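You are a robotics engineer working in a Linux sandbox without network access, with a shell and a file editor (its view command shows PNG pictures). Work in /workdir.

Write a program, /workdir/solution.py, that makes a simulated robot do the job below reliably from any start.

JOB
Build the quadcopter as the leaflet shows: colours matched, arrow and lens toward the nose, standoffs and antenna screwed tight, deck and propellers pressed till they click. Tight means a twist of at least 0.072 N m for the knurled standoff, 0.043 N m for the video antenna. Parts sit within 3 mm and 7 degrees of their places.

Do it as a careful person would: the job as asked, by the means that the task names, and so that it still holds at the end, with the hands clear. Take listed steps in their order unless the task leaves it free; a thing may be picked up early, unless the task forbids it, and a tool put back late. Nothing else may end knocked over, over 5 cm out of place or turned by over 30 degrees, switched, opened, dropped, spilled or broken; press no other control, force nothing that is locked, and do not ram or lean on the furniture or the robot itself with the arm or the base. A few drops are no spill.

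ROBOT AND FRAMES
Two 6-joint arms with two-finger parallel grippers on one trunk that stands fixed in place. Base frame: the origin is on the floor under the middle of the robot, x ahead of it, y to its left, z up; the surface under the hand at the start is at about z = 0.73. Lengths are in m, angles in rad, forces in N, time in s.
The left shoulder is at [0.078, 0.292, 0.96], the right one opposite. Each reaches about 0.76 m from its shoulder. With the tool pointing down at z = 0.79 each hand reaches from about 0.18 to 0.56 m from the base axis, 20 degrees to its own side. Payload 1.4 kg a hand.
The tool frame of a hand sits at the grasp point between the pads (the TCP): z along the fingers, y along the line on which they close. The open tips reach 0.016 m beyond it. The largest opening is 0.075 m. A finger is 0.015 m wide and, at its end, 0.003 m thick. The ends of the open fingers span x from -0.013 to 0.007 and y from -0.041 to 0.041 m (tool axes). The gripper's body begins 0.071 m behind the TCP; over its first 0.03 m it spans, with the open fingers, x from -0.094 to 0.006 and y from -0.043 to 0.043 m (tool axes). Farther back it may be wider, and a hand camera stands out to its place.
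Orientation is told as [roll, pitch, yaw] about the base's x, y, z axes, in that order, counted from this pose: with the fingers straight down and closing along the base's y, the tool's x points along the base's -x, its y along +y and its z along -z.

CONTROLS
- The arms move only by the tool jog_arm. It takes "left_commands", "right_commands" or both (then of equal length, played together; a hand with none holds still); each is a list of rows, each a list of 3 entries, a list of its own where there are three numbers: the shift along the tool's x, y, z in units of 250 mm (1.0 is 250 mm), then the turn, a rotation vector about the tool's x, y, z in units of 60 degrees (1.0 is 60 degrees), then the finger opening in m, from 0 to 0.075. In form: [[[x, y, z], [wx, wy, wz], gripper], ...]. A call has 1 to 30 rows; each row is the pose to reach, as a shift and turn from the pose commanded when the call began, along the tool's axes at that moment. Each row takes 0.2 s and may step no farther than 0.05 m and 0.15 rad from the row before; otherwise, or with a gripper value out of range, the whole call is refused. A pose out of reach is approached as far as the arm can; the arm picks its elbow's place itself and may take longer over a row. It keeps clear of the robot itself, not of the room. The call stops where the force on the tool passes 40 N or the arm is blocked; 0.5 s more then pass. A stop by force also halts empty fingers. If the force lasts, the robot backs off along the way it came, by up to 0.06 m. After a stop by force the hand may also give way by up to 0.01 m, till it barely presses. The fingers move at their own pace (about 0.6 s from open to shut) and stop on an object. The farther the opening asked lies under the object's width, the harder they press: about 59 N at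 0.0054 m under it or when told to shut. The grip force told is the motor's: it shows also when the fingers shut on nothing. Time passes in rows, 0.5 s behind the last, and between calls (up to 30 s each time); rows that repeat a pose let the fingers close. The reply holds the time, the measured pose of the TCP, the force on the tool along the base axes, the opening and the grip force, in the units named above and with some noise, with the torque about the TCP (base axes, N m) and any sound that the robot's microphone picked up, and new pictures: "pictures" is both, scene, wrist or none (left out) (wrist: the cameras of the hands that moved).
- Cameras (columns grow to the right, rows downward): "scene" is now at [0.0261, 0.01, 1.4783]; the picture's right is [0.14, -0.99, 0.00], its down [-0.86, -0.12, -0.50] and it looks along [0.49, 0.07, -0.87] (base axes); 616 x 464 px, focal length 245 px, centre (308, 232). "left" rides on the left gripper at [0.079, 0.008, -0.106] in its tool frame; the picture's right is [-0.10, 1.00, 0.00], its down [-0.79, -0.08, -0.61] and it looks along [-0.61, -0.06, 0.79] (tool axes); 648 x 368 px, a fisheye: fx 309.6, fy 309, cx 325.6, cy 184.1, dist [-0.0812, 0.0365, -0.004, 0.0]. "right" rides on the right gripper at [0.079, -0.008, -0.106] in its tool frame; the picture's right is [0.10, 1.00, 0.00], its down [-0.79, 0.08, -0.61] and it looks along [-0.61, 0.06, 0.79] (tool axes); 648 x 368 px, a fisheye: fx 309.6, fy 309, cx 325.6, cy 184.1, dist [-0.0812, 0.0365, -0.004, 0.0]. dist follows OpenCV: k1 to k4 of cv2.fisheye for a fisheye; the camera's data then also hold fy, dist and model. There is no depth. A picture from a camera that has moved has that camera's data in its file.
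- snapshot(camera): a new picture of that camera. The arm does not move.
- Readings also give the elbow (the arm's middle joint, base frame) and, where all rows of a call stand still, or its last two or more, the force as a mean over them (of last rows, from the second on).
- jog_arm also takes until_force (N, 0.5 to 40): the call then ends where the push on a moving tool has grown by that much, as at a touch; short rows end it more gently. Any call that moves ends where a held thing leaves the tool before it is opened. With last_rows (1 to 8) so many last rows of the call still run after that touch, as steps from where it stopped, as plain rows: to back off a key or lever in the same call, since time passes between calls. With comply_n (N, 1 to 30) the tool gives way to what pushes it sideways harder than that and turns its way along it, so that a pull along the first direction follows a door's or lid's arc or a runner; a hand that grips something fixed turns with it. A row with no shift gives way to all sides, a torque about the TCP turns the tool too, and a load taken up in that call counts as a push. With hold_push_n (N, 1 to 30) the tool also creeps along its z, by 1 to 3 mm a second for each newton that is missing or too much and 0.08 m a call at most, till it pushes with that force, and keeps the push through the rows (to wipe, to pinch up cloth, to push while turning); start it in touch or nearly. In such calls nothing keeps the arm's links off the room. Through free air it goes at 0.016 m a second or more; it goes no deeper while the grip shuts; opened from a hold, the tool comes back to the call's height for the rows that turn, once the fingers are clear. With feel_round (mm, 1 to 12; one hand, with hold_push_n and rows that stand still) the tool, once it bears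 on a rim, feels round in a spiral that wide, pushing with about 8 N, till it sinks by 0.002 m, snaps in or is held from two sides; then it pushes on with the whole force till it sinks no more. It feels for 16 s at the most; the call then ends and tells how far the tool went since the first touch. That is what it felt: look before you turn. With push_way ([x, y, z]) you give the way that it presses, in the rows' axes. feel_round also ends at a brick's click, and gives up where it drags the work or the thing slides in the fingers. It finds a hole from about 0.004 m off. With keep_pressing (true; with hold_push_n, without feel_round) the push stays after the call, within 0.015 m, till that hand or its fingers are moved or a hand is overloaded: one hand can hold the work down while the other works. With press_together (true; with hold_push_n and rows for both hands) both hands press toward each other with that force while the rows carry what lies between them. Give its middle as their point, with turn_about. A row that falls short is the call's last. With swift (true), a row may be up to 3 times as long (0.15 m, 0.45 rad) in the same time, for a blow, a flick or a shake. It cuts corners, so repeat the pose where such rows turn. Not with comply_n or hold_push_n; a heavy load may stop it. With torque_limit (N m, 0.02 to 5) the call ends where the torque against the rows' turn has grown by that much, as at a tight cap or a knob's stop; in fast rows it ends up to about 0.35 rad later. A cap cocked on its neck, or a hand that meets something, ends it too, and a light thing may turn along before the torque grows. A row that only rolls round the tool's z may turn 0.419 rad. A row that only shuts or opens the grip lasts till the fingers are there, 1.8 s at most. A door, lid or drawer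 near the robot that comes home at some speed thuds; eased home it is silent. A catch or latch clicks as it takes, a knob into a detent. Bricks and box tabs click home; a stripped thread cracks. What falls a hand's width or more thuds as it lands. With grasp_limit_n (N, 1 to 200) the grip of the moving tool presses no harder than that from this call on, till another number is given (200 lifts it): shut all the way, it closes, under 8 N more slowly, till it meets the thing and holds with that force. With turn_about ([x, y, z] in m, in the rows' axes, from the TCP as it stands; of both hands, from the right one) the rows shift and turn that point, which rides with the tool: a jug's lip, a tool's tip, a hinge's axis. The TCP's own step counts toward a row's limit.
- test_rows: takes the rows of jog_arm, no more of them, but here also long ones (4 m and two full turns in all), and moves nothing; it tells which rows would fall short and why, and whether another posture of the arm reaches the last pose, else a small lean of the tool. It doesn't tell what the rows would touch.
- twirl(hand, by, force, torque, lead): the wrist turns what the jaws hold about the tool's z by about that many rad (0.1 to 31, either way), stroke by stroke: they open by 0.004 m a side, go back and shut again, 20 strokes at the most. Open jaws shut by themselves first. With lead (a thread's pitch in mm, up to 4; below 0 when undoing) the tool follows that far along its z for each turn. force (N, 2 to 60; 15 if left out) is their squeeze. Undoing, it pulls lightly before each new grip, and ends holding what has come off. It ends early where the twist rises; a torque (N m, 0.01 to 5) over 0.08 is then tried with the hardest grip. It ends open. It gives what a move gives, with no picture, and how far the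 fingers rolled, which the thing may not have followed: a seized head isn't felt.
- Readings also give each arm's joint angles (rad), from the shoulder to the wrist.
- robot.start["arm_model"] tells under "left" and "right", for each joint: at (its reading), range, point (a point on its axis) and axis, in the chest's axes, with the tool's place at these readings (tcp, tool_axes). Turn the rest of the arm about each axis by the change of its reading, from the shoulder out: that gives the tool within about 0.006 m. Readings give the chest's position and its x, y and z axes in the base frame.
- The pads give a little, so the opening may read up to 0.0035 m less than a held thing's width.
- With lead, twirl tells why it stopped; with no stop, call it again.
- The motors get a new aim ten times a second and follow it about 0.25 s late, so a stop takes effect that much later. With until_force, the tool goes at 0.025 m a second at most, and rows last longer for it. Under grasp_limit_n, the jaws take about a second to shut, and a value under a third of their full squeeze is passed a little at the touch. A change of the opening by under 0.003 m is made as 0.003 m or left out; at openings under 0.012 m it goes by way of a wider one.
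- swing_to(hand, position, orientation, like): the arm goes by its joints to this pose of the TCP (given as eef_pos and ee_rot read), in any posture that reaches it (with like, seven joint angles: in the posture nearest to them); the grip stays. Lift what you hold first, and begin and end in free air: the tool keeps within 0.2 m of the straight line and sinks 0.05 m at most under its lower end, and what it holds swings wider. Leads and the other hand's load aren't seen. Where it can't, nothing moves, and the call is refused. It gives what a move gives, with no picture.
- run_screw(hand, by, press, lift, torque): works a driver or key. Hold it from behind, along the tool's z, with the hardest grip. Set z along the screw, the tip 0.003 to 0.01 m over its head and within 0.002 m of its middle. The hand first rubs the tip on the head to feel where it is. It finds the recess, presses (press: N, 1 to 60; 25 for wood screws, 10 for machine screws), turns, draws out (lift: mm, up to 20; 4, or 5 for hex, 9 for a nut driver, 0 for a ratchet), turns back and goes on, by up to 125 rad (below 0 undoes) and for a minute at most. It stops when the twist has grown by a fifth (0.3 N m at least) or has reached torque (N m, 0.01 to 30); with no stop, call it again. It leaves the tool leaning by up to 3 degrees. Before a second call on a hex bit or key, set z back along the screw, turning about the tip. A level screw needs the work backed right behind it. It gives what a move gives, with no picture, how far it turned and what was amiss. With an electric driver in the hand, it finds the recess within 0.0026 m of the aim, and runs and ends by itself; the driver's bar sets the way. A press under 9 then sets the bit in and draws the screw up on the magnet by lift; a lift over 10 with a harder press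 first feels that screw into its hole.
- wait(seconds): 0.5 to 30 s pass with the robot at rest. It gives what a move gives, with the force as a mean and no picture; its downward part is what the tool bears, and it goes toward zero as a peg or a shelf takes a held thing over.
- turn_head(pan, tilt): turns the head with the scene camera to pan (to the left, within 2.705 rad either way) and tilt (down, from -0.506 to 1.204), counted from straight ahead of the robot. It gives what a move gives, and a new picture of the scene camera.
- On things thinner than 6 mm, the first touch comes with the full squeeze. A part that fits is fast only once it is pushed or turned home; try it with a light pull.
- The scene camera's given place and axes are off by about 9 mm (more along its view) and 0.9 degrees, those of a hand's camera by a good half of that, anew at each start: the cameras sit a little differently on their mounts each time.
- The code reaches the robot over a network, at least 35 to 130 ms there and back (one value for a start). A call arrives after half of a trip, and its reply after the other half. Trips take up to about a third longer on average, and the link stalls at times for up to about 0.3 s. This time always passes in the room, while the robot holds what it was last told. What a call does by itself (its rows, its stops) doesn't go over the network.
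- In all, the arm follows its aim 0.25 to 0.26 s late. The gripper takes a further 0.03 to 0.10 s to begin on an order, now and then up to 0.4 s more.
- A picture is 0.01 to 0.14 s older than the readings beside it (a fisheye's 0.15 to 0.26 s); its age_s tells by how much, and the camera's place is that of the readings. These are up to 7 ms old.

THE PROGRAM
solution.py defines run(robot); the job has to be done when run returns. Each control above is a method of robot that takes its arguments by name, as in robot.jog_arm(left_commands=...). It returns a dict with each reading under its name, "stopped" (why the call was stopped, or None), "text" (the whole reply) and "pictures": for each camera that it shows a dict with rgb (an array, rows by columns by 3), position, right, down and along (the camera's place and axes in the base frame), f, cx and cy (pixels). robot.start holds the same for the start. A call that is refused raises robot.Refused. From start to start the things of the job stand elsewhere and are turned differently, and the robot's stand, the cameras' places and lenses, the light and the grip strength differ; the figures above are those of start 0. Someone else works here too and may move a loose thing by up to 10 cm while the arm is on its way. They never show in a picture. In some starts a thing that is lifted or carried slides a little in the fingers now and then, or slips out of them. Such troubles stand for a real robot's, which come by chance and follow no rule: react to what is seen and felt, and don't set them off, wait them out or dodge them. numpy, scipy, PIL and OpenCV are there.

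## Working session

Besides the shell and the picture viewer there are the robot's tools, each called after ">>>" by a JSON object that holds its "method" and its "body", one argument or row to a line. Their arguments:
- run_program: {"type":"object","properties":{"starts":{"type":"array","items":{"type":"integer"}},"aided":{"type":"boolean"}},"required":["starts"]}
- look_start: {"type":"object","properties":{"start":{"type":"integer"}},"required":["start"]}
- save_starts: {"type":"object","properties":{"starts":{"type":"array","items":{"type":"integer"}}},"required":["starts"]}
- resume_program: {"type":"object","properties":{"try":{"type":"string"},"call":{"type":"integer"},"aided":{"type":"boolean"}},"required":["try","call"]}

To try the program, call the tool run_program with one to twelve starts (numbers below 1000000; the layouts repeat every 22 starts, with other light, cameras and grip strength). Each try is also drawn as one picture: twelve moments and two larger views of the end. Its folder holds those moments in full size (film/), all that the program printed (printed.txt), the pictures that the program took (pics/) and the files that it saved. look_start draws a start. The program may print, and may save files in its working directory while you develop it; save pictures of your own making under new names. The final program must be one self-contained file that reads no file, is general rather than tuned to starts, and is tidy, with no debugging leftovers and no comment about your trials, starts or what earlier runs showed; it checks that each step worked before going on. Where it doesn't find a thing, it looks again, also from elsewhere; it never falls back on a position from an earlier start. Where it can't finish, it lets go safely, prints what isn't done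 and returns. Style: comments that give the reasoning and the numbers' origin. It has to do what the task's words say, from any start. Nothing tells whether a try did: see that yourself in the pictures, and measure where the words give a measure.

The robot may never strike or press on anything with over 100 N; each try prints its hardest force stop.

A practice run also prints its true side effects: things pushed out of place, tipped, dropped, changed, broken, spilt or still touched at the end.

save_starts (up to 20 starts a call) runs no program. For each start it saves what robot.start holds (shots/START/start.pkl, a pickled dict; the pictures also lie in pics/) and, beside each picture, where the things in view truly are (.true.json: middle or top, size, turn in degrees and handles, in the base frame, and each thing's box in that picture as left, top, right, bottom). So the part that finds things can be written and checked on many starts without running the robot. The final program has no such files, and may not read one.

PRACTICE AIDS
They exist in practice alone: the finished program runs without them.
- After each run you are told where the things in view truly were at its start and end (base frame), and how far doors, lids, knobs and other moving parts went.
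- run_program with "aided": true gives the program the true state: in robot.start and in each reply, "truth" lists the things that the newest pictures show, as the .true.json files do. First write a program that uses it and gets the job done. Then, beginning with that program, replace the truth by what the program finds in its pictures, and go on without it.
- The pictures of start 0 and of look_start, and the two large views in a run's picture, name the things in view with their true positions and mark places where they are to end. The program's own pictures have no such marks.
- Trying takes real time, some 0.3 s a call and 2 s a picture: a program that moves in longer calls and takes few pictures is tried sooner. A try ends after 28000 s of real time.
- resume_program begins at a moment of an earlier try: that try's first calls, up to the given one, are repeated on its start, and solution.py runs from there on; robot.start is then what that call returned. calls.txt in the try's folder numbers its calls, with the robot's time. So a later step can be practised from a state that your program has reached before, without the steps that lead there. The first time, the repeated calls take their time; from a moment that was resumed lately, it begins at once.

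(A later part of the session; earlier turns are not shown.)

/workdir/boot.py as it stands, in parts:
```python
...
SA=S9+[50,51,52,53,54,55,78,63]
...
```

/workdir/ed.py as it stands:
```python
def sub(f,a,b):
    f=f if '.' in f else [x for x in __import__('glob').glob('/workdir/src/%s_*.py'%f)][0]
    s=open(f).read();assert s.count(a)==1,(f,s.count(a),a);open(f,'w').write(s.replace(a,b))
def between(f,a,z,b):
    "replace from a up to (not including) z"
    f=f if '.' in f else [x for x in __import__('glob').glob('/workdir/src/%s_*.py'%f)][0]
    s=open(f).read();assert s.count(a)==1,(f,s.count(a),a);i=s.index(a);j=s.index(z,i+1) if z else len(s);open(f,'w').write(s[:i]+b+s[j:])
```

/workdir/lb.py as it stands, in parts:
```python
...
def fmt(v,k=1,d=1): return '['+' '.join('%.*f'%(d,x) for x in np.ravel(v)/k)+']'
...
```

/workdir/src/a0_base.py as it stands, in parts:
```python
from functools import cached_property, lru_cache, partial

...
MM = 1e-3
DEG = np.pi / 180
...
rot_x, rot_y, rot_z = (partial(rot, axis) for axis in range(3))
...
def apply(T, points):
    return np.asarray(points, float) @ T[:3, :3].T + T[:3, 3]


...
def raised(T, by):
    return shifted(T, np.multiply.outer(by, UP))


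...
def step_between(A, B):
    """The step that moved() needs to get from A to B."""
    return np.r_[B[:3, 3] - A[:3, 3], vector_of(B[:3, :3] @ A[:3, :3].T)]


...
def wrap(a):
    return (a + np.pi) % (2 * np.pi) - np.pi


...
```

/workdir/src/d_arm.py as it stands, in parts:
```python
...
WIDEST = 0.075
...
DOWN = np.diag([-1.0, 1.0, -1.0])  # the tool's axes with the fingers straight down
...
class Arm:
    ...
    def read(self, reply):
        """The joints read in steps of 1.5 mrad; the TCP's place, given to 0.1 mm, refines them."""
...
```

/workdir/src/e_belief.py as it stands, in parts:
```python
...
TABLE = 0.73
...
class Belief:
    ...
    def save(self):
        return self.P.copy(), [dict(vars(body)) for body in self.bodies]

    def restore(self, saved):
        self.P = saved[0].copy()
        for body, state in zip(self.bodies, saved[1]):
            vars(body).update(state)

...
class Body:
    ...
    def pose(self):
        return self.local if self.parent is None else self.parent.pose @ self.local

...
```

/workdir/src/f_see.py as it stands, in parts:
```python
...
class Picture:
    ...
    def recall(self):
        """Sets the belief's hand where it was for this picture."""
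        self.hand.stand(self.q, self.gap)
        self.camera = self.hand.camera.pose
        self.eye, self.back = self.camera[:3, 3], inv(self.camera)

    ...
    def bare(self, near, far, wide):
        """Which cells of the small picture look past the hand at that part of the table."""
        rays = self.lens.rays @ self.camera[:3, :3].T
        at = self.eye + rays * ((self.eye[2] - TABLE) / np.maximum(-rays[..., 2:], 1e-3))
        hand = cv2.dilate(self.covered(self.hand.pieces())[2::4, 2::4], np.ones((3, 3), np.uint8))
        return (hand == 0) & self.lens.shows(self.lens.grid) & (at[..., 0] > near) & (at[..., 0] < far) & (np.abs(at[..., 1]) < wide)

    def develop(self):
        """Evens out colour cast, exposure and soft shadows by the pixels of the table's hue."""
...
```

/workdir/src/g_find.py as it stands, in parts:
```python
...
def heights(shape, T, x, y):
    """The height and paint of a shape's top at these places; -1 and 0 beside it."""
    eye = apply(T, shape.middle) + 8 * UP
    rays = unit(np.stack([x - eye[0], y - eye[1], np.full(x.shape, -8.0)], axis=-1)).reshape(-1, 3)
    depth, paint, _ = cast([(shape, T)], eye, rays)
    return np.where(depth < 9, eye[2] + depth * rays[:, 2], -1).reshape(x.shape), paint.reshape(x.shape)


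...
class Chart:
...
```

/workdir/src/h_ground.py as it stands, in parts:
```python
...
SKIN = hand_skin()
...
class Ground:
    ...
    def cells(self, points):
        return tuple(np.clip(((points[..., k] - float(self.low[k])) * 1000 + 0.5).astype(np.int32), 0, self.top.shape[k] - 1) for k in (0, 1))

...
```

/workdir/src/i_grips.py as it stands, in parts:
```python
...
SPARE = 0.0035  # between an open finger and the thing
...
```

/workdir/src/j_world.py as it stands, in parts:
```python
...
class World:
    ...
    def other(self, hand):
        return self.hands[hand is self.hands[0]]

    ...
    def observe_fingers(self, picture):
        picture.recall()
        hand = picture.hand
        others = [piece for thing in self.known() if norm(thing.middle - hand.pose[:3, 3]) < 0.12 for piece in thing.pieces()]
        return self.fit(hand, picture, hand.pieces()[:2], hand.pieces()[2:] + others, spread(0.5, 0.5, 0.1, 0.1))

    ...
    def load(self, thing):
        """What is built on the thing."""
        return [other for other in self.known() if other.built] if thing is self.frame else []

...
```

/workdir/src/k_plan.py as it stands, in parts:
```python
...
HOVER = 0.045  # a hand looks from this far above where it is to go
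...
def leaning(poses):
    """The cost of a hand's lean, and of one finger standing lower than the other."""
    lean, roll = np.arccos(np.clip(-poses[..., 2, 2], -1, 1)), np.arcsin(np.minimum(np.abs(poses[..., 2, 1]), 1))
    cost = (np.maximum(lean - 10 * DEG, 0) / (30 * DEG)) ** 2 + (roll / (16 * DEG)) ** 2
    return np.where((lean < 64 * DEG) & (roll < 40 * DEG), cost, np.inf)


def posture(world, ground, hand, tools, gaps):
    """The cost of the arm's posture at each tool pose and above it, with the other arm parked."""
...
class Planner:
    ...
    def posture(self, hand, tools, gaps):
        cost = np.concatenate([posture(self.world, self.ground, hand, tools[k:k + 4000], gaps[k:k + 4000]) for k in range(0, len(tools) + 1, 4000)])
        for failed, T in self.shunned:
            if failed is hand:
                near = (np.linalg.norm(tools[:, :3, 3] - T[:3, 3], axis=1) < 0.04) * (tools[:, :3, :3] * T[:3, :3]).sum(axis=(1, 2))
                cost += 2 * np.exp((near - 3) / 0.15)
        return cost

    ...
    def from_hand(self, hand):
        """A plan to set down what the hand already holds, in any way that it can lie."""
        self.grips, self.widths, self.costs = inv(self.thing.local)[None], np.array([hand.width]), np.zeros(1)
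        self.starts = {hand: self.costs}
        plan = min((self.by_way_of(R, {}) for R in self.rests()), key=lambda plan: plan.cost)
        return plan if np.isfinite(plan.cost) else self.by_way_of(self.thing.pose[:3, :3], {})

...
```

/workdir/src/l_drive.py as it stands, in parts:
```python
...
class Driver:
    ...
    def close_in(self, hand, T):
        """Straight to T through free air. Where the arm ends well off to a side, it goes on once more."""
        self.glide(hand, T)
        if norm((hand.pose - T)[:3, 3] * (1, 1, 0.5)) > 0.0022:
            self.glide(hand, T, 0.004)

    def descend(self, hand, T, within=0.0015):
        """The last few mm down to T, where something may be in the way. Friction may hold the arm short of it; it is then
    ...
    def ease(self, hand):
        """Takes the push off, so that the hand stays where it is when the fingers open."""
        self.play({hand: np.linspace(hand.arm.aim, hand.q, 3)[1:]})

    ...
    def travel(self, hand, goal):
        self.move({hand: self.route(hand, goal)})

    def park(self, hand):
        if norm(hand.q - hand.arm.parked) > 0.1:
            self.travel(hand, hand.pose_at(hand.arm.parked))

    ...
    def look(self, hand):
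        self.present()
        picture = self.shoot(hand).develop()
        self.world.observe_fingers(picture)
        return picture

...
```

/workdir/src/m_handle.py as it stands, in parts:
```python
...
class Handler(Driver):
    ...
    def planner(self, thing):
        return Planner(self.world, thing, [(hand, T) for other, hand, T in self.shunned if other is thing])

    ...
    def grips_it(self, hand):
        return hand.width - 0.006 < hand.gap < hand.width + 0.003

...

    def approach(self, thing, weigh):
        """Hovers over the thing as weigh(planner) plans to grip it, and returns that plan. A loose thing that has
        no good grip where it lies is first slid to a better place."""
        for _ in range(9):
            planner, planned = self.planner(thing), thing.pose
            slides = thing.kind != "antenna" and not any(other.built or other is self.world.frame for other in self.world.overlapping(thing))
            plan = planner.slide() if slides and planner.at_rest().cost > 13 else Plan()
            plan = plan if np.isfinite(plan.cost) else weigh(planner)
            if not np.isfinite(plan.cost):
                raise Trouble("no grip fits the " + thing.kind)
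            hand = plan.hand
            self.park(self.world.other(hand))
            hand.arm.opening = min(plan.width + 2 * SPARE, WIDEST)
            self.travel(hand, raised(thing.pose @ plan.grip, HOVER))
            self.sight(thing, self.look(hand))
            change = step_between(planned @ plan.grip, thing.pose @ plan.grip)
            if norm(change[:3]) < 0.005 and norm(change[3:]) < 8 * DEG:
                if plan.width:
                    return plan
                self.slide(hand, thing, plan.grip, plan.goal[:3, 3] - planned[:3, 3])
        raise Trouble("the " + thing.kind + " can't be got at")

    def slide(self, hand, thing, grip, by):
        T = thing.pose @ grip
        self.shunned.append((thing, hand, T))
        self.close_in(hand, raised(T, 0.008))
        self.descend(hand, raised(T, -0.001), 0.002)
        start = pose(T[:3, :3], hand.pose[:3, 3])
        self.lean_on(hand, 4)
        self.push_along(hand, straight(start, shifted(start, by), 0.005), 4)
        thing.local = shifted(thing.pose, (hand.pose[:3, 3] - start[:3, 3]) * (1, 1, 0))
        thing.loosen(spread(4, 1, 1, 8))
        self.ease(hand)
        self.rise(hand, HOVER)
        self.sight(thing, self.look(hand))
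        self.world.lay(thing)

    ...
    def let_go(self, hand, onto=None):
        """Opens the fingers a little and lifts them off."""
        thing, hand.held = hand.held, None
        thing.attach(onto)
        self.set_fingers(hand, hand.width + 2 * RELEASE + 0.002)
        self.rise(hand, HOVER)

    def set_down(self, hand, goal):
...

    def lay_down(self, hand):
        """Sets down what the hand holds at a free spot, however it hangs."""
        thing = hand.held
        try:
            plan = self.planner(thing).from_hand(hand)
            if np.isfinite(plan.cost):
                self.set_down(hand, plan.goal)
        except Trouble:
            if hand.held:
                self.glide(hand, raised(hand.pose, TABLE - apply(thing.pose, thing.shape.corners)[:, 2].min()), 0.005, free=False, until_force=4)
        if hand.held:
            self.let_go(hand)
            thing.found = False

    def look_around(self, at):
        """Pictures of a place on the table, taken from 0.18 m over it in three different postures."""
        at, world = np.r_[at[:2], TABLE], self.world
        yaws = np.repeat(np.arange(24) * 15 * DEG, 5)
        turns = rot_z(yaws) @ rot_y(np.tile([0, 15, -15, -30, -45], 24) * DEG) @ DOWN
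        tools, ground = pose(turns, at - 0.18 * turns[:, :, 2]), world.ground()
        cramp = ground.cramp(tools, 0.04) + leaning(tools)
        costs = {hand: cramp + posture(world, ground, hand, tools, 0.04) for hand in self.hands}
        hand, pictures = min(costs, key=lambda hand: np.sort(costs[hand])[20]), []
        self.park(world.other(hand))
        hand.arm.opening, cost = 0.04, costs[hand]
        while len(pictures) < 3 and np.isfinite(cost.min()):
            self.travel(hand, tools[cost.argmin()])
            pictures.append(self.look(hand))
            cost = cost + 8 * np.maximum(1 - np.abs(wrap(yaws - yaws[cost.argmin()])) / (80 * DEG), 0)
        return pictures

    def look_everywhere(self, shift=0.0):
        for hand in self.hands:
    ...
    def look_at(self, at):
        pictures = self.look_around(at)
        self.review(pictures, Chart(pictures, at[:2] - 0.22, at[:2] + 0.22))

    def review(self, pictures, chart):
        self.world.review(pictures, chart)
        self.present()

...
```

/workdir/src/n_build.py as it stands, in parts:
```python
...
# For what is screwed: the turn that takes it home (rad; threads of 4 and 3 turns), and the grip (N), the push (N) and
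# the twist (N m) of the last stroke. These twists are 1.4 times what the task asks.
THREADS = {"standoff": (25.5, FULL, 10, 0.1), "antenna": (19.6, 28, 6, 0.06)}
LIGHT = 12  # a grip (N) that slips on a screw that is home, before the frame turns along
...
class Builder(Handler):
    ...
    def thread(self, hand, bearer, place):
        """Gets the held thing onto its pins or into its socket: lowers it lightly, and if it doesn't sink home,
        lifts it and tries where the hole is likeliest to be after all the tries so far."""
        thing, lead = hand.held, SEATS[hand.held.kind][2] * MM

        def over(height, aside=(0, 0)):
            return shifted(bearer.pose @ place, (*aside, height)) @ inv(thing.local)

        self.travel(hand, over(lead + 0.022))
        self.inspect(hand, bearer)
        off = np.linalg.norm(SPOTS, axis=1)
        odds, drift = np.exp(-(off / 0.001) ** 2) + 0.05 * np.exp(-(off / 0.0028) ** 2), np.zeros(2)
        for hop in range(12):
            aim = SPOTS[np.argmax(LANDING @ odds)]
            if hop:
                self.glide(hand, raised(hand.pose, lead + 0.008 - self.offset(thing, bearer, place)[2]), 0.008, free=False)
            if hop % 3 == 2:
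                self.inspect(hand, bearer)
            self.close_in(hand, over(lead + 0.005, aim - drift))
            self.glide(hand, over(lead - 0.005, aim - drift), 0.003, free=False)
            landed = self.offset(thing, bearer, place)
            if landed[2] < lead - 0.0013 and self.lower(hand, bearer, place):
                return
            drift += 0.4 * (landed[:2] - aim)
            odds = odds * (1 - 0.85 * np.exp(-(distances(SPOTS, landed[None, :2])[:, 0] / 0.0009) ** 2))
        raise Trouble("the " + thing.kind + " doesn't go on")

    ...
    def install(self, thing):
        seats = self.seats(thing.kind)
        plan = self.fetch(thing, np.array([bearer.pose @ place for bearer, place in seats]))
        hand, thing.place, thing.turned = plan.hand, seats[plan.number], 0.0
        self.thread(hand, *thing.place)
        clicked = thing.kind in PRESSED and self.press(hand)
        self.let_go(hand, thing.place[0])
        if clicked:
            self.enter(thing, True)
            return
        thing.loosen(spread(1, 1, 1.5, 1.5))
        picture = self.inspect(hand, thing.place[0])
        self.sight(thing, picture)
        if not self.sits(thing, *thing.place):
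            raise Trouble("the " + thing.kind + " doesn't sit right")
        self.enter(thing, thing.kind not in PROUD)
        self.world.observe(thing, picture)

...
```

```bash
cd /workdir && cat lb.py; cat devtail.py; cat t2.py; cat t6.py; cat mock.py
```

```text
# helpers for looking at logged runs
exec(open('boot.py').read())
exec(open('devtail.py').read().split('class Recorder')[0])
class Log:
    def __init__(s,run):
        s.run=run=glob.glob('runs/%s*'%run.replace('_','_start'))[0][5:];s.C={(c[5] if len(c)>5 else i):c for i,c in enumerate(calls(run,False))};s.S=[]
        f=open(f'runs/{run}/states.pkl','rb')
        while True:
            try: s.S.append(pickle.load(f))
            except (EOFError,pickle.UnpicklingError): break
        s.W=World([Arm(n,s.C[min(s.C)][2]) for n in('left','right')])
    def at(s,n):
        c=[x for x in s.S if x[0]<=n][-1];set_state(s.W,c[2]);return s.W
    def look(s,n,fingers=True):
        "state at look n and its picture"
        c=[x for x in s.S if x[0]<=n and x[1].startswith('look')][-1];W=s.W;set_state(W,c[2]);h=W.hands[c[1]=='look right']
        k=min(i for i in s.C if i>c[0] and s.C[i][0]=='snapshot')
        for i in range(c[0]+1,k):
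            for x in W.hands: x.arm.read(s.C[i][2]);x.stand(x.arm.q,x.arm.gap)
        d=dict(s.C[k][2]['pictures'][h.name]);d['rgb']=cv2.imdecode(d['rgb'],1);p=Picture(h,d);p.beside=W.other(h).pieces();p.develop()
        if fingers: W.observe_fingers(p)
        return W,h,p
    def looks(s): return [x[0] for x in s.S if x[1].startswith('look')]
def full(p,W=None,things=(),sc=2,text=''):
    im=cv2.resize((255*(p.rgb[:,:,::-1]/255.)**.7).astype(np.uint8),None,fx=sc,fy=sc,interpolation=cv2.INTER_CUBIC)
    for t in things:
        e=Outline(p,t.pieces(),p.hand.pieces()+[x for o in W.known(t) for x in o.pieces()])
        for q in (e.uv+.5)*sc-.5: cv2.circle(im,(int(round(q[0]*16)),int(round(q[1]*16))),14,(0,255,0),-1,cv2.LINE_AA,4)
    im=np.ascontiguousarray(im[::-1,::-1]);cv2.putText(im,text,(3,14),0,.5,(0,255,255),1);return im
def ortho(p,T,half,z=0,size=400,grid=5,axes=(0,1),centre=(0,0)):
    u,v=np.meshgrid(np.linspace(-half,half,size)+centre[0],np.linspace(half,-half,size)+centre[1]);P=np.full((size,size,3),z,float);P[...,axes[0]]=u;P[...,axes[1]]=v
    im=sample(p.rgb,p.project(apply(T,P*MM)),cv2.INTER_CUBIC)[...,::-1];im=(255*(im/max(1.,np.percentile(im,99))).clip(0,1)**.8).astype(np.uint8)
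    for a in np.arange(-200,200,grid):
        for b in np.arange(-200,200,grid):
            x,y=(a-centre[0]+half)/(2*half)*(size-1),(half-b+centre[1])/(2*half)*(size-1)
            if 0<=x<size and 0<=y<size: cv2.circle(im,(int(round(x)),int(round(y))),1 if a or b else 3,(0,0,255) if a%10==0 and b%10==0 else (255,255,0),-1)
    return im
def fmt(v,k=1,d=1): return '['+' '.join('%.*f'%(d,x) for x in np.ravel(v)/k)+']'
def fstep(d): return fmt(d[:3],MM)+fmt(d[3:],DEG)
def crop(p,at,size=300,half=75,text='',W=None,things=()):
    im=full(p,W,things,2);uv=p.project(np.array([at]))[0]*2;H,Wd=im.shape[:2];c=np.array([Wd-uv[0],H-uv[1]])
    M=np.array([[1,0,2*half-c[0]],[0,1,2*half-c[1]]])*size/(4*half);im=cv2.warpAffine(im,M,(size,size),flags=cv2.INTER_CUBIC);cv2.putText(im,text,(3,14),0,.5,(0,255,255),1);return im
def sheet(ims,cols):
    ims=list(ims)+[ims[0]*0]*(-len(ims)%cols);cv2.imwrite('v/a.png',np.vstack([np.hstack(ims[k:k+cols]) for k in range(0,len(ims),cols)]))
def nearest(W,kind,at): return min(W.all(kind),key=lambda t:norm(t.middle-at))


import pickle, time, traceback
KEEP=('fast','turned','hints','stud','local','errors','found','quality','built','white','q','gap','width')
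def state(W):
    B=W.belief.bodies;ix=lambda b:None if b is None else B.index(b)
    return (W.belief.P.astype(np.float32),[{**{k:v for k,v in vars(b).items() if k in KEEP},'_p':ix(getattr(b,'parent',None)),'_h':ix(getattr(b,'held',None)),'_pl':(ix(b.place[0]),b.place[1]) if getattr(b,'place',None) else None} for b in B],W.table,W.site,
            [{k:v for k,v in vars(h.arm).items()} for h in W.hands])
def set_state(W,st):
    B=W.belief.bodies;W.belief.P=st[0].astype(float);W.table,W.site=st[2:4]
    for b,v in zip(B,st[1]):
        v=dict(v);p=v.pop('_p');h=v.pop('_h',None);pl=v.pop('_pl',None);vars(b).update(v)
        if pl: b.place=(B[pl[0]],pl[1])
        if hasattr(b,'parent'): b.parent=None if p is None else B[p]
        if hasattr(b,'held'): b.held=None if h is None else B[h]
    for h,a in zip(W.hands,st[4] if len(st)>4 else []): vars(h.arm).update(a)
    for h in W.hands: h.correct(0)
class Recorder:
    def __init__(s, robot, n=0):
        s.robot=robot; s.start=robot.start; s.Refused=robot.Refused; s.n=n; s.clock=0
        s.f=open('calls.pkl','wb'); s.put('start',{},robot.start)
    def put(s,name,kw,r):
        if isinstance(r,dict):
            s.clock=r.get('clock',s.clock)
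            r=dict(r); r['pictures']={c:{**p,'rgb':cv2.imencode('.png',p['rgb'])[1]} for c,p in r.get('pictures',{}).items()}
        pickle.dump((name,kw,r,time.time(),time.process_time(),s.n),s.f); s.f.flush()
    def __getattr__(s,name):
        def call(**kw):
            s.n+=1
            try: r=getattr(s.robot,name)(**kw)
            except s.Refused as e: s.put(name,kw,str(e)); raise
            s.put(name,kw,r); return r
        return call
def fmt(v,k=1,d=1): return '['+' '.join('%.*f'%(d,x) for x in np.ravel(v)/k)+']'
def fstep(d): return fmt(d[:3],MM)+fmt(d[3:],DEG)
class Dev(Builder):
    def __init__(s,robot,resume=None):
        s.lf=open('log.txt','w');s.sf=open('states.pkl','wb')
        super().__init__(Recorder(robot,resume[0] if resume else 0))
        if resume: set_state(s.world,resume[2]);s.note(robot.start)
        fit=s.world.fit
        def logged(body,picture,*a):
            T=inv(picture.hand.pose)@body.pose;f=fit(body,picture,*a);picture.recall()
            if s.loud: s.say('    fit',getattr(body,'kind','fingers'),'q%.2f n%d'%(f.quality,f.count),'SHIFT'*bool(f.shifted),fstep(step_between(T,inv(picture.hand.pose)@body.pose)))
            return f
        s.world.fit=logged;s.loud=bool(resume)
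    def say(s,*a): print(s.robot.n,'%.0f'%s.robot.clock,*a,file=s.lf,flush=True)
    def keep(s,label): pickle.dump((s.robot.n,label,state(s.world)),s.sf);s.sf.flush()
    def note(s,reply):
        if reply.get('stopped'): s.say('  STOP',reply['stopped'][:130])
        if reply.get('heard'): s.say('  SOUND',reply['heard'])
        if 'out of reach' in reply.get('text',''): s.say('  OUT OF REACH')
        return super().note(reply)
    def look(s,hand):
        s.present();s.keep('look '+hand.name);s.say('  look',hand.name,'gap %.1f'%(hand.gap/MM),'F',fmt(hand.arm.force));return super().look(hand)
    def set_up(s):
        super().set_up();s.loud=True;s.say('found',', '.join('%s %.2f'%(t.kind,t.quality) for t in s.world.things if t.quality<.62))
    def grasp(s,thing,weigh):
        s.keep('pick '+thing.kind)
        def w(p):
            plan=weigh(p)
            if plan.hand: s.say(' plan',thing.kind,fmt(thing.middle,MM,0),plan.hand.name,'lean %.0f cost %.1f'%(np.degrees(np.arccos(-(thing.pose@plan.grip)[2,2])),plan.cost),'to',plan.number,fmt(plan.goal[:3,3],MM,0),'pad',fmt(apply(plan.grip,PAD_MIDDLE),MM),'w %.0f'%(plan.width/MM))
            return plan
        plan=super().grasp(thing,w);s.say(' gripped, gap %.1f of %.1f'%(plan.hand.gap/MM,plan.width/MM));s.keep('picked '+thing.kind);return plan
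    def slide(s,hand,thing,grip,by):
        p=thing.middle;T=thing.pose@grip;s.say(' SLIDE',thing.kind,fmt(p,MM,0),'by',fmt(by,MM,0),hand.name,'lean %.0f roll %.0f'%(np.degrees(np.arccos(-T[2,2])),np.degrees(np.arcsin(T[2,1]))))
        super().slide(hand,thing,grip,by);s.say(' slid',fmt(thing.middle-p,MM,0))
    def push_along(s,hand,poses,force,**o):
        r=super().push_along(hand,poses,force,**o);s.say('   pushed',force,'F',fmt(hand.arm.force),'M',fmt(hand.arm.torque,1,2),'miss',fstep(step_between(poses[-1],hand.pose)),'gap %.1f'%(hand.gap/MM),'turned %.1f'%s.task.turned if s.task else '');return r
    def lean_on(s,hand,force,q=None):
        p=hand.pose[:3,3];r=super().lean_on(hand,force,q);s.say('   leant',force,'F',fmt(hand.arm.force),'moved',fmt(hand.pose[:3,3]-p,MM));return r
    def inspect(s,hand,bearer):
        p=super().inspect(hand,bearer)
        if hand.held and hand.held.place: b,pl=hand.held.place;s.say('   off seat',fstep(step_between(b.pose@pl,hand.held.pose)))
        else: s.say('   frame at',fmt(s.world.frame.pose[:3,3],MM),'%.1f'%(yaw_of(s.world.frame.pose)/DEG))
        return p
    def offset(s,thing,bearer,place):
        d=super().offset(thing,bearer,place)
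        if s.robot.n!=getattr(s,'_n',0): s._n=s.robot.n;s.say('   at',fmt(d,MM),'lead %.1f'%SEATS[thing.kind][2],'F',fmt(thing.parent.arm.force))
        return d
    def lower(s,hand,bearer,place):
        ok=super().lower(hand,bearer,place);s.say('   lowered',ok);return ok
    def descend(s,hand,T,*a):
        n=s.robot.n;z=super().descend(hand,T,*a);s.say('   descended',s.robot.n-n,fmt(hand.pose[:3,3]-T[:3,3],MM),'F',fmt(hand.arm.force));return z
    def sits(s,t,bearer,place):
        m=pose(None,t.shape.middle);ok=super().sits(t,bearer,place);s.say('   sits',ok,fstep(step_between(bearer.pose@place@m,t.pose@m)));return ok
    def look_at(s,at): s.say(' look_at',fmt(at,MM,0));s.loud=False;super().look_at(at);s.loud=True;s.missing()
    def look_everywhere(s,*a): s.say(' look_everywhere');s.keep('everywhere');s.loud=False;super().look_everywhere(*a);s.loud=True;s.missing()
    def missing(s): s.say(' missing',[t.kind for t in s.world.things if not t.found]);s.keep('reviewed')
    def attempt(s,step,*a):
        label=a[0] if a else step.__name__
        s.keep('step '+label);s.say('STEP',label,'cpu %.0f'%time.process_time())
        try: s.recover();step(*a)
        except Exception as e:
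            s.troubled=True;s.fails=getattr(s,'fails',0)+1
            if isinstance(e,Trouble): s.say('TROUBLE',e);print(s.robot.n,str(e)[:50],end=' | ')
            else: s.say('CRASH',traceback.format_exc());print(s.robot.n,'CRASH',repr(e)[:60],end=' | ')
            return False
        for h in s.hands: h.arm.wary=0.0
        return True
    def build(s):
        undone=[]
        for kind in STEPS:
            left=lambda:not all(t.fast for t in s.world.all(kind));n=getattr(s,'fails',0)
            while left() and getattr(s,'fails',0)<min(n+3+KINDS[kind],14): s.attempt(s.advance,kind)
            if left(): undone.append(kind);s.task=None
        return undone
def resume_state(run,n):
    f=open('/workdir/runs/%s/states.pkl'%run,'rb');out=None
    while True:
        try: c=pickle.load(f)
        except EOFError: return out
        if c[0]==n: out=c
exec(open('boot.py').read())
for s in map(int,sys.argv[1:]):
    W,pics=load(s);t=time.time();W.take_stock(pics);print(s,round(time.time()-t),"near %.3f y %.3f leaf %.3f|"%(W.table[0]-.352,W.table[1],W.leaflet.pose[0,3]),compare(W,s),flush=True)
    pickle.dump(state(W),open(f'v/w{s}.pkl','wb'))
exec(open('boot.py').read())
for s in map(int,sys.argv[1:]):
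    W,_=reload(s,False);out=[]
    for t in W.known():
        if t.kind in FIXED or t.kind.endswith('arm'): continue
        if .27<min(norm(t.middle[:2]-h.arm.base[:2]) for h in W.hands)<.45 and t.middle[1]-W.table[1]>-.4 and t.kind!='clamp plate': continue
        P=Planner(W,t);c=P.at_rest().cost
        if c>11:
            r=min(norm(t.middle[:2]-h.arm.base[:2]) for h in W.hands);t0=time.time();p=P.slide()
            o='%s (%.2f %.2f r%.3f wall %.0f) %.0f'%(t.kind.split()[-1],*t.middle[:2],r,(t.middle[1]-W.table[1]+.51)*1000,c)
            if p.hand:
                T=t.pose@p.grip;o+=' -> %s %.0f lean %.0f roll %.0f by %s %.1fs'%(p.hand.name[0],p.cost,np.degrees(np.arccos(-T[2,2])),np.degrees(np.arcsin(T[2,1])),np.round((p.goal-t.pose)[:2,3]*1000),time.time()-t0)
            else: o+=' NONE'
            out.append(o)
    print(s,' | '.join(out),flush=True)
# kinematic mock: perfect knowledge, no pictures; checks planning on surveyed layouts
exec(open('boot.py').read())
class Fake:
    class Refused(Exception): pass
    def __init__(s):
        s.start=pickle.load(open('shots/0/start.pkl','rb'));s.arms={n:Arm(n,s.start) for n in('left','right')};s.t=0;s.calls=0;s.pics=0
        for a in s.arms.values(): a.gap=.075
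    def reply(s):
        r={'stopped':None,'text':'','pictures':{},'clock':s.t}
        for n,a in s.arms.items():
            r.update({n+'_joint angles':np.insert(a.q,2,0),n+'_eef_pos':a.forward(a.q)[:3,3],n+'_finger_gap':a.gap,n+'_finger_force':0,n+'_ft_force':[0,0,0],n+'_wrist_torque':[0,0,0]})
        return r
    def wait(s,seconds): s.t+=seconds;s.calls+=1;return s.reply()
    def jog_arm(s,**kw):
        s.calls+=1
        for n,a in s.arms.items():
            rows=kw.get(n+'_commands')
            if not rows: continue
            T0=a.forward(a.aim);last=T0
            for p,w,g in rows:
                T=T0@pose(rot_of(np.array(w)*60*DEG),np.array(p)*.25);d=step_between(last,T);assert norm(d[:3])<.05 and norm(d[3:])<.15;last=T
                a.aim=a.inverse(T);tr=a.trail(a.q);a.q=np.clip(a.q,a.aim-tr,a.aim+tr)
                assert (a.q>JOINT_LOW).all() and (a.q<JOINT_HIGH).all(),a.q
                s.check(n,a)
            a.gap=g if g>0 else s.width-.001;s.t+=.2*len(rows)+.5
        return s.reply()
    def check(s,n,a):
        h=s.B.hands[n=='right']
        if s.B.task and s.B.task.built and not s.B.task.fast and s.B.task.kind in SCREWED and a.gap<.02: return
        T=h.pose_at(a.q);key=(h.held,tuple(np.round(t.pose[:2,3],3).tobytes() for t in s.B.world.known(h.held)))
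        if getattr(s,'key',None)!=key: s.key=key;s.ground=s.B.world.ground(h.held)
        P=apply(T,SKIN[:,:3]+np.outer(SKIN[:,3],(0,max(a.gap,h.arm.opening,.005)/2+.001,0)));c=s.ground.cells(P);d=(s.ground.top[c]*1e-4+TABLE-P[:,2])
        if d.max()>.004: s.hits.append((round(d.max()*1000),P[d.argmax()].round(2).tolist()))
class Mock(Builder):
    def look(s,hand): s.robot.pics+=1;s.present()
    def sight(s,*a): return True
    def find(s,*a): pass
    def sits(s,*a): return True
    def slide(s,hand,thing,grip,by): s.log.append('slide%.0f'%(norm(by)*1000));super().slide(hand,thing,grip,by);thing.local=pose(thing.local[:3,:3],thing.local[:3,3])
    def best_stroke(s,thing,gap): r=super().best_stroke(thing,gap);s.log.append('%s%.1f'%(r[0].name[0].upper(),r[2]));s.robot.width=PINCHES[thing.kind][0][2]*MM;return r
    def bend(s,*a): return np.zeros(6)
    def twist(s,hand,thing,by,force,**o): r=super().twist(hand,thing,by,force,**o);r['stopped']=bool(o);return r
    def check_hold(s,*a): pass
    def press(s,*a): return True
    def grasp(s,thing,weigh):
        def w(p):
            plan=weigh(p);s.robot.width=plan.width
            if plan.hand: s.log.append('%s%.0f/%.0f%s'%(plan.hand.name[0],np.degrees(np.arccos(-(thing.pose@plan.grip)[2,2])),plan.cost,'' if plan.number is not None else '>'))
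            return plan
        return super().grasp(thing,w)
if __name__=='__main__':
  World.observe=lambda *a:None
  for st in map(int,sys.argv[1:]):
    R=Fake();B=R.B=Mock(R);set_state(B.world,pickle.load(open(f'v/w{st}.pkl','rb')));B.present();W=B.world;t0=time.time();out=[]
    for k,T,lean in truth(st):
        t=next((t for t in W.all(k) if not t.found),None)
        if t and len(W.all(k))==1: t.put(None,T,STILL);t.found=True
    for step in ['frame']+[k for k in STEPS for _ in range(KINDS[k])]:
        B.log=[];R.hits=[]
        try:
            if step=='frame': B.place_frame();B.log.append('site %s %.0f'%(W.site[:2,3],yaw_of(W.site)/DEG))
            elif any(t.found and not t.built for t in W.all(step)): B.advance(step)
        except Trouble as e:
            B.log.append('TROUBLE '+str(e));B.task=None
            for h in B.hands:
                if h.held: B.let_go(h)
        out.append(step.split()[-1][:5]+':'+' '.join(B.log)+(' HIT%s'%(max(R.hits),) if R.hits else ''))
    print(st,'cpu',round(time.time()-t0),'robot',round(R.t),R.calls,R.pics,' | '.join(out),flush=True)
```

```bash
cd /workdir && cp -r src src_bak7 && cat > e1.py <<'EOF'
from ed import *
# 1 wider opening
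sub('m','''            hand.arm.opening = min(plan.width + 2 * SPARE, WIDEST)
            self.travel(hand, raised(thing.pose @ plan.grip, HOVER))
''','''            hand.arm.opening = self.opening_at(planned @ plan.grip, plan.width)
            self.travel(hand, raised(planned @ plan.grip, HOVER))
''')
sub('m','''    def approach(self, thing, weigh):
''','''    def opening_at(self, T, width):
        """As wide as there is room for, since the arm now and then lands 3 or 4 mm off its aim."""
        spares = SPARE + np.arange(4) * 0.0015
        gaps = np.minimum(width + 2 * spares, WIDEST)
        return gaps[np.argmin(self.world.ground().cramp(np.tile(T, (len(gaps), 1, 1)), gaps) - spares / 0.01)]

    def approach(self, thing, weigh):
''')
sub('m','''        self.shunned.append((thing, hand, T))
        self.close_in(hand, raised(T, 0.008))
        if self.descend(''','''        x, y, z = apply(T, [(x, y, 0.016) for x in (-0.007, 0, 0.006) for y in np.linspace(-0.5, 0.5, 9) * plan.width]).T
        self.shunned.append((thing, hand, T))
        self.close_in(hand, raised(T, np.clip((heights(thing.shape, thing.pose, x, y)[0] - z).max() + 0.003, 0.008, 0.022)))
        if self.descend(''')
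# 2 stud
sub('n','''        self.thread(hand, *thing.place)
''','''        self.thread(hand, *thing.place)
        thing.stud = 5.0  # a standoff that went on is surely the right way up
''')
# 3 lay_down
between('m','''    def lay_down(self, hand):''','''    def look_around''','''    def lay_down(self, hand):
        """Sets down what the hand holds at a free spot, however it hangs; failing that, right where it is."""
        thing = hand.held
        with suppress(Trouble):
            plan = self.planner(thing).from_hand(hand)
            if np.isfinite(plan.cost):
                self.set_down(hand, plan.goal)
        if hand.held and self.grips_it(hand):
            points, ground = np.vstack([apply(thing.pose, thing.shape.points), apply(hand.pose, SKIN[:, :3])]), self.world.ground(thing)
            with suppress(Trouble):
                self.descend(hand, raised(hand.pose, (TABLE + ground.top[ground.cells(points)] * 1e-4 - points[:, 2]).max()), 0.003)
            self.ease(hand)
        if hand.held:
            self.let_go(hand)
            thing.found = False

''')
sub('a0','from functools import','from contextlib import suppress\nfrom functools import')
# 4 look_around
between('m','''    def look_around(self, at):''','''    def look_everywhere''','''    def look_around(self, at):
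        """Pictures of a place on the table in three different postures, from 0.18 m or as near as a hand gets."""
        at, world = np.r_[at[:2], TABLE], self.world
        yaws, leans, ranges = (v.ravel() for v in np.meshgrid(np.arange(24) * 15 * DEG, np.array([15, 0, -15, -30, -45]) * DEG, [0.18, 0.26, 0.34]))
        turns = rot_z(yaws) @ rot_y(leans) @ DOWN
        tools, ground = pose(turns, at - ranges[:, None] * turns[:, :, 2]), world.ground()
        cramp = ground.cramp(tools, 0.04) + leaning(tools) + (ranges - 0.18) / 0.02
        costs = {hand: cramp + posture(world, ground, hand, tools, 0.04) for hand in self.hands}
        hand, pictures = min(costs, key=lambda hand: np.minimum(np.sort(costs[hand])[:20], 30).sum()), []
        self.park(world.other(hand))
        hand.arm.opening, cost = 0.04, costs[hand]
        while len(pictures) < 3 and np.isfinite(cost.min()):
            self.travel(hand, tools[cost.argmin()])
            pictures.append(self.look(hand))
            cost = cost + 8 * np.maximum(1 - np.abs(wrap(yaws - yaws[cost.argmin()])) / (80 * DEG), 0)
        return pictures

''')
sub('m','''        pictures = self.look_around(at)
        self.review(pictures, Chart(pictures, at[:2] - 0.22, at[:2] + 0.22))
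''','''        pictures = self.look_around(at)
        if pictures:
            self.review(pictures, Chart(pictures, at[:2] - 0.22, at[:2] + 0.22))
''')
# 8
sub('n','for hop in range(12):','for hop in range(9):')
sub('n','"antenna": (19.6, 28, 6, 0.06)','"antenna": (19.6, 28, 6, 0.07)')
sub('n','These twists are 1.4 times what the task asks.','These twists are about 1.5 times what the task asks.')
EOF
./py e1.py; cat src/g_find.py
```

```text
# ---------------------------------------------------------------------------
# Finding things: the pictures are laid over each other on a chart of the table,
# each shape's view from above is tried all over it, and the best places are
# checked by fitting the shape's edges.
# ---------------------------------------------------------------------------

CELL = 0.003
LEVELS = np.array([0, 8, 16, 24, 36, 60]) * MM


def heights(shape, T, x, y):
    """The height and paint of a shape's top at these places; -1 and 0 beside it."""
    eye = apply(T, shape.middle) + 8 * UP
    rays = unit(np.stack([x - eye[0], y - eye[1], np.full(x.shape, -8.0)], axis=-1)).reshape(-1, 3)
    depth, paint, _ = cast([(shape, T)], eye, rays)
    return np.where(depth < 9, eye[2] + depth * rays[:, 2], -1).reshape(x.shape), paint.reshape(x.shape)


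def resting(shape, R):
    """The pose so turned with its middle over the origin and its lowest point at z = 0."""
    middle = R @ shape.middle
    return pose(R, (-middle[0], -middle[1], -(shape.corners @ R[2]).min()))


def pattern(shape, T):
    """For each paint seen from above, and for the table around: points on it, their levels, and its weight."""
    fine = max(0.0015, shape.radius / 50)
    x, y = np.meshgrid(*[np.arange(-shape.radius - 0.012, shape.radius + 0.012, fine)] * 2, indexing="ij")
    z, paint = heights(shape, T, x, y)
    beside = cv2.distanceTransform((z < 0).astype(np.uint8), cv2.DIST_L2, 3) * fine
    groups = []
    for k in np.unique(paint):
        mask = (paint == k) & (z < 0.09) if k else (beside > 0.004) & (beside < 0.006 + fine)
        inner = cv2.erode(mask.astype(np.uint8), np.ones((2, 2), np.uint8)) > 0
        if not k or inner.sum() * fine ** 2 > 20e-6:
            i = np.flatnonzero(inner if k else mask)
            weight = len(i) ** 0.25
            i = i[np.argsort(np.arange(len(i)) * 0.618034 % 1)[:36]]
            groups.append((k, np.c_[x.flat[i], y.flat[i]], np.abs(z.flat[i][:, None] - LEVELS).argmin(axis=1), weight))
    return groups


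class Chart:
    def __init__(self, pictures, low=(0.08, -0.72), high=(1.04, 0.72)):
        self.x, self.y = np.meshgrid(*[np.arange(a, b, CELL, dtype=np.float32) for a, b in zip(low, high)], indexing="ij")
        self.views, self.sights, self.layers = [], {}, {}
        self.inside = np.ones(self.x.shape)
        for picture in pictures:
            picture.recall()
            self.views.append((picture, picture.back.astype(np.float32), picture.free()))

    def blend(self, image_of, level=0, unseen=0.0):
        """A value for each cell at that level, from an image of each picture. Near views count most."""
        if level not in self.sights:
            points = np.dstack([self.x, self.y, np.full_like(self.x, TABLE + LEVELS[level])])
            self.sights[level] = []
            for picture, back, free in self.views:
                P = cv2.transform(points, back[:3])
                uv = picture.lens.project(P).astype(np.float32)
                weight = picture.lens.shows(uv) * sample(free, uv, cv2.INTER_NEAREST) * (0.16 / (P * P).sum(axis=2)) ** 3
                self.sights[level].append((picture, uv, weight))
        total = sum(weight * sample(image_of(picture), uv) for picture, uv, weight in self.sights[level])
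        return (total + 0.025 * unseen) / (sum(weight for _, _, weight in self.sights[level]) + 0.025)

    def layer(self, paint, level):
        """How surely each cell has that paint at that level."""
        if (paint, level) not in self.layers:
            self.layers[paint, level] = self.blend(lambda picture: picture.likeness(paint), level, 0.2)
        return self.layers[paint, level]

    def taken(self, things, paint=None):
        """The cells that these things cover, or only their parts that look like that paint. The leaflet shows all paints."""
        mask = np.zeros(self.x.shape, np.uint8)
        for thing in things:
            for hull, own in zip(thing.shape.hulls, thing.shape.paint):
                if paint is None or ALIKE[paint, own] or thing.kind == "leaflet":
                    cells = (apply(thing.pose, hull)[:, 1::-1] - (self.y[0, 0], self.x[0, 0])) / CELL
                    cv2.fillConvexPoly(mask, cv2.convexHull(np.rint(cells).astype(np.int32)), 1)
        return (cv2.dilate(mask, np.ones((3, 3), np.uint8)) > 0) | (self.inside < -0.012)

    def bound(self, table):
        """How far each cell is from the table's rim, or from where no hand reaches."""
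        half = SHAPES["table"].high
        self.inside = np.minimum.reduce([self.x - table[0] + half[0], 0.83 - self.x, half[1] - np.abs(self.y - table[1])])

    def places(self, kind, shape, R, known, count):
        """The best few (score, pose) for that kind, lying so turned, that the known things don't account for."""
        rest, rivals = resting(shape, R), [thing for thing in known if thing.kind not in FLAT or kind in FLAT]
        groups, taken = pattern(shape, rest), self.taken(known)
        main = max(groups[1:], key=lambda group: group[3])[0]
        pad = int(shape.radius / CELL) + 6
        stacks, possible = [], np.pad(np.ones(taken.shape, bool), pad)
        for paint, points, levels, _ in groups:
            used, levels[:] = np.unique(levels, return_inverse=True)
            if paint:
                stack = np.where(self.taken(rivals, paint), 0.2, [self.layer(paint, level) for level in used])
            else:
                stack = [np.where(self.taken(rivals, main), 0.6, np.minimum(np.where(taken, 0.6, self.layer(0, 0)), 1.1 - self.layer(main, 0)))]
            stacks.append(np.pad(np.array(stack, np.float32), ((0, 0), (pad, pad), (pad, pad))))
            reach = 2 * int(np.linalg.norm(points, axis=1).min() / CELL) + 5
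            possible &= cv2.dilate(stacks[-1].max(axis=0), np.ones((reach, reach), np.uint8)) > 0.4
        cells = np.flatnonzero(possible)
        period = 2 * np.pi / (SYMMETRY.get(kind, 1) if R[2, 2] > 0.9 else 1)
        yaws = np.arange(0, period, min(0.005 / shape.radius, 0.2))
        scores = np.zeros((len(yaws), len(cells)), np.float32)
        for (_, points, levels, weight), stack in zip(groups, stacks):
            for score, yaw in zip(scores, yaws):
                offsets = np.rint(points @ rot_z(yaw)[:2, :2].T / CELL).astype(int) @ (stack.shape[2], 1) + levels * stack[0].size
                score += weight * np.log(sum(stack.take(cells + offset) for offset in offsets) / len(offsets) + 0.05)
        scores = np.exp(scores / sum(group[3] for group in groups)) - 0.05
        at = np.c_[np.unravel_index(cells, possible.shape)] * CELL + (self.x[0, 0], self.y[0, 0]) - pad * CELL
        best, found = scores.max(axis=0) - 4 * np.maximum(0.025 - np.pad(self.inside, pad, "edge").flat[cells], 0), []
        while len(found) < count and len(cells) and best.max() > 0.3:
            i = best.argmax()
            found.append((best[i], pose(rot_z(yaws[scores[:, i].argmax()]), (*at[i], TABLE)) @ rest))
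            apart = np.linalg.norm(at - at[i], axis=1)
            best = np.where(apart < 0.008 + shape.radius / 4, 0, best - 0.04 * (apart < 0.1))
        return found

    def table(self):
        """The middle of the table's top. Its sides are where its colour is inside but not outside; toward the
        robot the floor may be as bright as the table, but it is bluer."""
        across = self.layer(0, 0)[(self.x[:, 0] > 0.32) & (self.x[:, 0] < 0.7)].mean(axis=0)
        side = np.r_[np.full(6, -1.0), np.ones(6), np.zeros(int(SHAPES["table"].high[1] / CELL) - 6)]
        y = self.y[0, np.convolve(across - 0.5, np.r_[side, side[::-1]], "same").argmax()]
        hue = np.median(self.blend(lambda picture: picture.hue[..., 1])[:, np.abs(self.y[0] - y) < 0.38], axis=1)
        near = self.x[(hue < -0.022) & (self.x[:, 0] < 0.34), 0].max(initial=0.14)
        return np.array([near + SHAPES["table"].high[0], y, TABLE])


def find_leaflet(pictures):
    """The pose at which the leaflet's figures are darkest against its blank spots."""
    spots = np.array([(0, y, z) for y, z in FIGURES + BLANKS]) @ LEAFLET_LEAN.T * MM
    best, reach = np.array([0.66, 0.0, 0.0]), np.array([0.2, 0.28, 0.5])
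    for counts in ((41, 57, 17), (9, 9, 9)):
        tries = best + reach * np.stack(np.meshgrid(*[np.linspace(-1, 1, n) for n in counts]), axis=-1).reshape(-1, 3)
        c, s = np.cos(tries[:, 2:]), np.sin(tries[:, 2:])
        points = np.dstack([tries[:, :1] + c * spots[:, 0] - s * spots[:, 1], tries[:, 1:2] + s * spots[:, 0] + c * spots[:, 1],
                            TABLE + 0 * c + spots[:, 2]]).astype(np.float32).reshape(counts[0], -1, 3)
        total, weight = 0, 0.3
        for picture in pictures:
            picture.recall()
            if picture.camera[0, 2] > 0.4 and picture.eye[0] > 0.2:
                uv = picture.lens.project(cv2.transform(points, picture.back[:3]))
                seen = picture.lens.shows(uv) * sample(picture.free(), uv, cv2.INTER_NEAREST)
                darkness = cv2.GaussianBlur(picture.level, (0, 0), 12) - cv2.GaussianBlur(picture.level, (0, 0), 3)
                total, weight = total + seen * np.clip(sample(darkness, uv), -0.08, 0.15), weight + seen
        darkness = (total / weight).reshape(len(tries), -1)
        score = darkness[:, :len(FIGURES)].mean(axis=1) - darkness[:, len(FIGURES):].mean(axis=1)
        best, reach = tries[score.argmax()], 3 * reach / counts
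    return pose(rot_z(best[2]), (*best[:2], TABLE))
```

```bash
cd /workdir && cat > t8.py <<'EOF'
exec(open('lb.py').read())
# finger calibration: multi-start on each survey
for s,run in [(21,'016'),(20,'016'),(69,'016'),(70,'016')]+[(s,None) for s in SA[:8]]:
    W,pics=load(s,run)
    for hand in W.hands:
        cells=[]
        for p in pics:
            if p.hand is hand: p.recall();cells.append(p.small[p.bare(.33,.62,.42)])
        cells=np.vstack(cells);hand.white=np.median(cells/cells.mean(axis=1,keepdims=True),axis=0).astype(np.float32)
    for hand in W.hands:
        ps=[p for p in pics if p.hand is hand]
        for p in ps: p.recall();p.develop()
        st=W.belief.save();c0=hand.camera.local.copy()
        qs=[W.observe_fingers(p).quality for p in ps]
        print(s,hand.name[0],fmt(qs,1,2),'mount',fmt(c0[:3,:3].T@(hand.camera.local-c0)[:3,3],MM),fmt(c0[:3,:3].T@step_between(c0,hand.camera.local)[3:],DEG),'f %.0f'%ps[0].lens.f[0],flush=True)
        W.belief.restore(st)
EOF
./py t8.py
```

```text
21 l [0.51 0.58 0.51 0.47 0.58 0.54 0.53 0.47] mount [-4.6 4.6 2.0] [-0.3 0.9 0.0] f 310
21 r [0.82 0.79 0.77 0.83 0.69 0.70 0.76 0.79] mount [3.6 -9.6 0.2] [0.3 -0.3 -0.0] f 310
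20 l [0.83 0.82 0.88 0.87 0.84 0.64 0.85 0.85] mount [3.5 0.0 -9.4] [-0.2 0.0 0.4] f 310
20 r [0.79 0.82 0.76 0.78 0.74 0.71 0.69 0.73] mount [-2.3 -0.1 -4.4] [-0.4 0.2 -0.2] f 310
69 l [0.81 0.89 0.87 0.85 0.81 0.72 0.78 0.82] mount [5.1 -3.0 -7.2] [0.4 0.1 0.7] f 310
69 r [0.86 0.81 0.69 0.71 0.76 0.63 0.77 0.82] mount [-5.9 -0.4 -4.8] [0.6 0.5 -0.2] f 310
70 l [0.91 0.94 0.74 0.85 0.92 0.79 0.86 0.73] mount [-0.8 4.8 -12.5] [0.3 0.3 -0.2] f 310
70 r [0.77 0.84 0.82 0.82 0.73 0.70 0.83 0.83] mount [0.3 -2.8 -10.7] [-0.0 -0.2 -0.6] f 310
44 l [0.86 0.89 0.80 0.81 0.83 0.65 0.74 0.78] mount [-3.9 -4.0 -7.7] [0.6 0.1 0.6] f 310
44 r [0.84 0.77 0.70 0.74 0.71 0.63 0.65 0.72] mount [-6.6 -2.8 -2.1] [-0.0 -0.1 -0.2] f 310
45 l [0.87 0.92 0.79 0.79 0.79 0.66 0.75 0.73] mount [4.2 4.5 -6.1] [-0.7 -0.4 0.4] f 310
45 r [0.74 0.76 0.74 0.63 0.61 0.57 0.78 0.81] mount [-2.8 -0.9 2.4] [0.0 0.0 -0.7] f 310
46 l [0.79 0.88 0.80 0.77 0.70 0.62 0.60 0.63] mount [-0.9 -2.0 0.9] [-0.2 0.1 -0.5] f 310
46 r [0.80 0.81 0.76 0.81 0.68 0.65 0.81 0.78] mount [-3.5 -0.1 -5.2] [0.1 0.3 -0.2] f 310
47 l [0.86 0.87 0.86 0.83 0.88 0.67 0.85 0.78] mount [-8.1 5.1 -0.5] [0.3 -0.1 0.1] f 310
47 r [0.54 0.52 0.45 0.45 0.50 0.48 0.45 0.47] mount [1.9 -1.9 -2.6] [-0.5 -0.1 0.1] f 310
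48 l [0.88 0.89 0.77 0.82 0.91 0.77 0.84 0.71] mount [-1.3 0.6 4.4] [-0.1 -0.1 0.2] f 310
48 r [0.79 0.84 0.80 0.78 0.74 0.67 0.73 0.79] mount [-5.5 1.4 -10.8] [1.0 -0.3 0.0] f 310
49 l [0.84 0.89 0.78 0.83 0.86 0.75 0.62 0.62] mount [-1.1 -4.7 1.2] [0.2 -0.4 0.2] f 310
49 r [0.79 0.77 0.80 0.81 0.79 0.76 0.88 0.85] mount [-0.8 -4.8 -8.3] [-0.0 0.8 0.1] f 310
57 l [0.90 0.83 0.78 0.86 0.89 0.80 0.84 0.81] mount [-2.2 -1.6 -0.6] [0.1 0.5 0.4] f 310
57 r [0.87 0.84 0.82 0.80 0.69 0.66 0.73 0.77] mount [-2.9 1.7 -0.1] [0.0 -0.2 -0.2] f 310
58 l [0.86 0.90 0.85 0.86 0.90 0.76 0.79 0.83] mount [1.3 3.2 4.9] [-0.0 -0.0 0.4] f 310
58 r [0.81 0.82 0.83 0.83 0.88 0.73 0.88 0.86] mount [1.0 0.4 -1.1] [0.2 -0.3 -0.0] f 310
```

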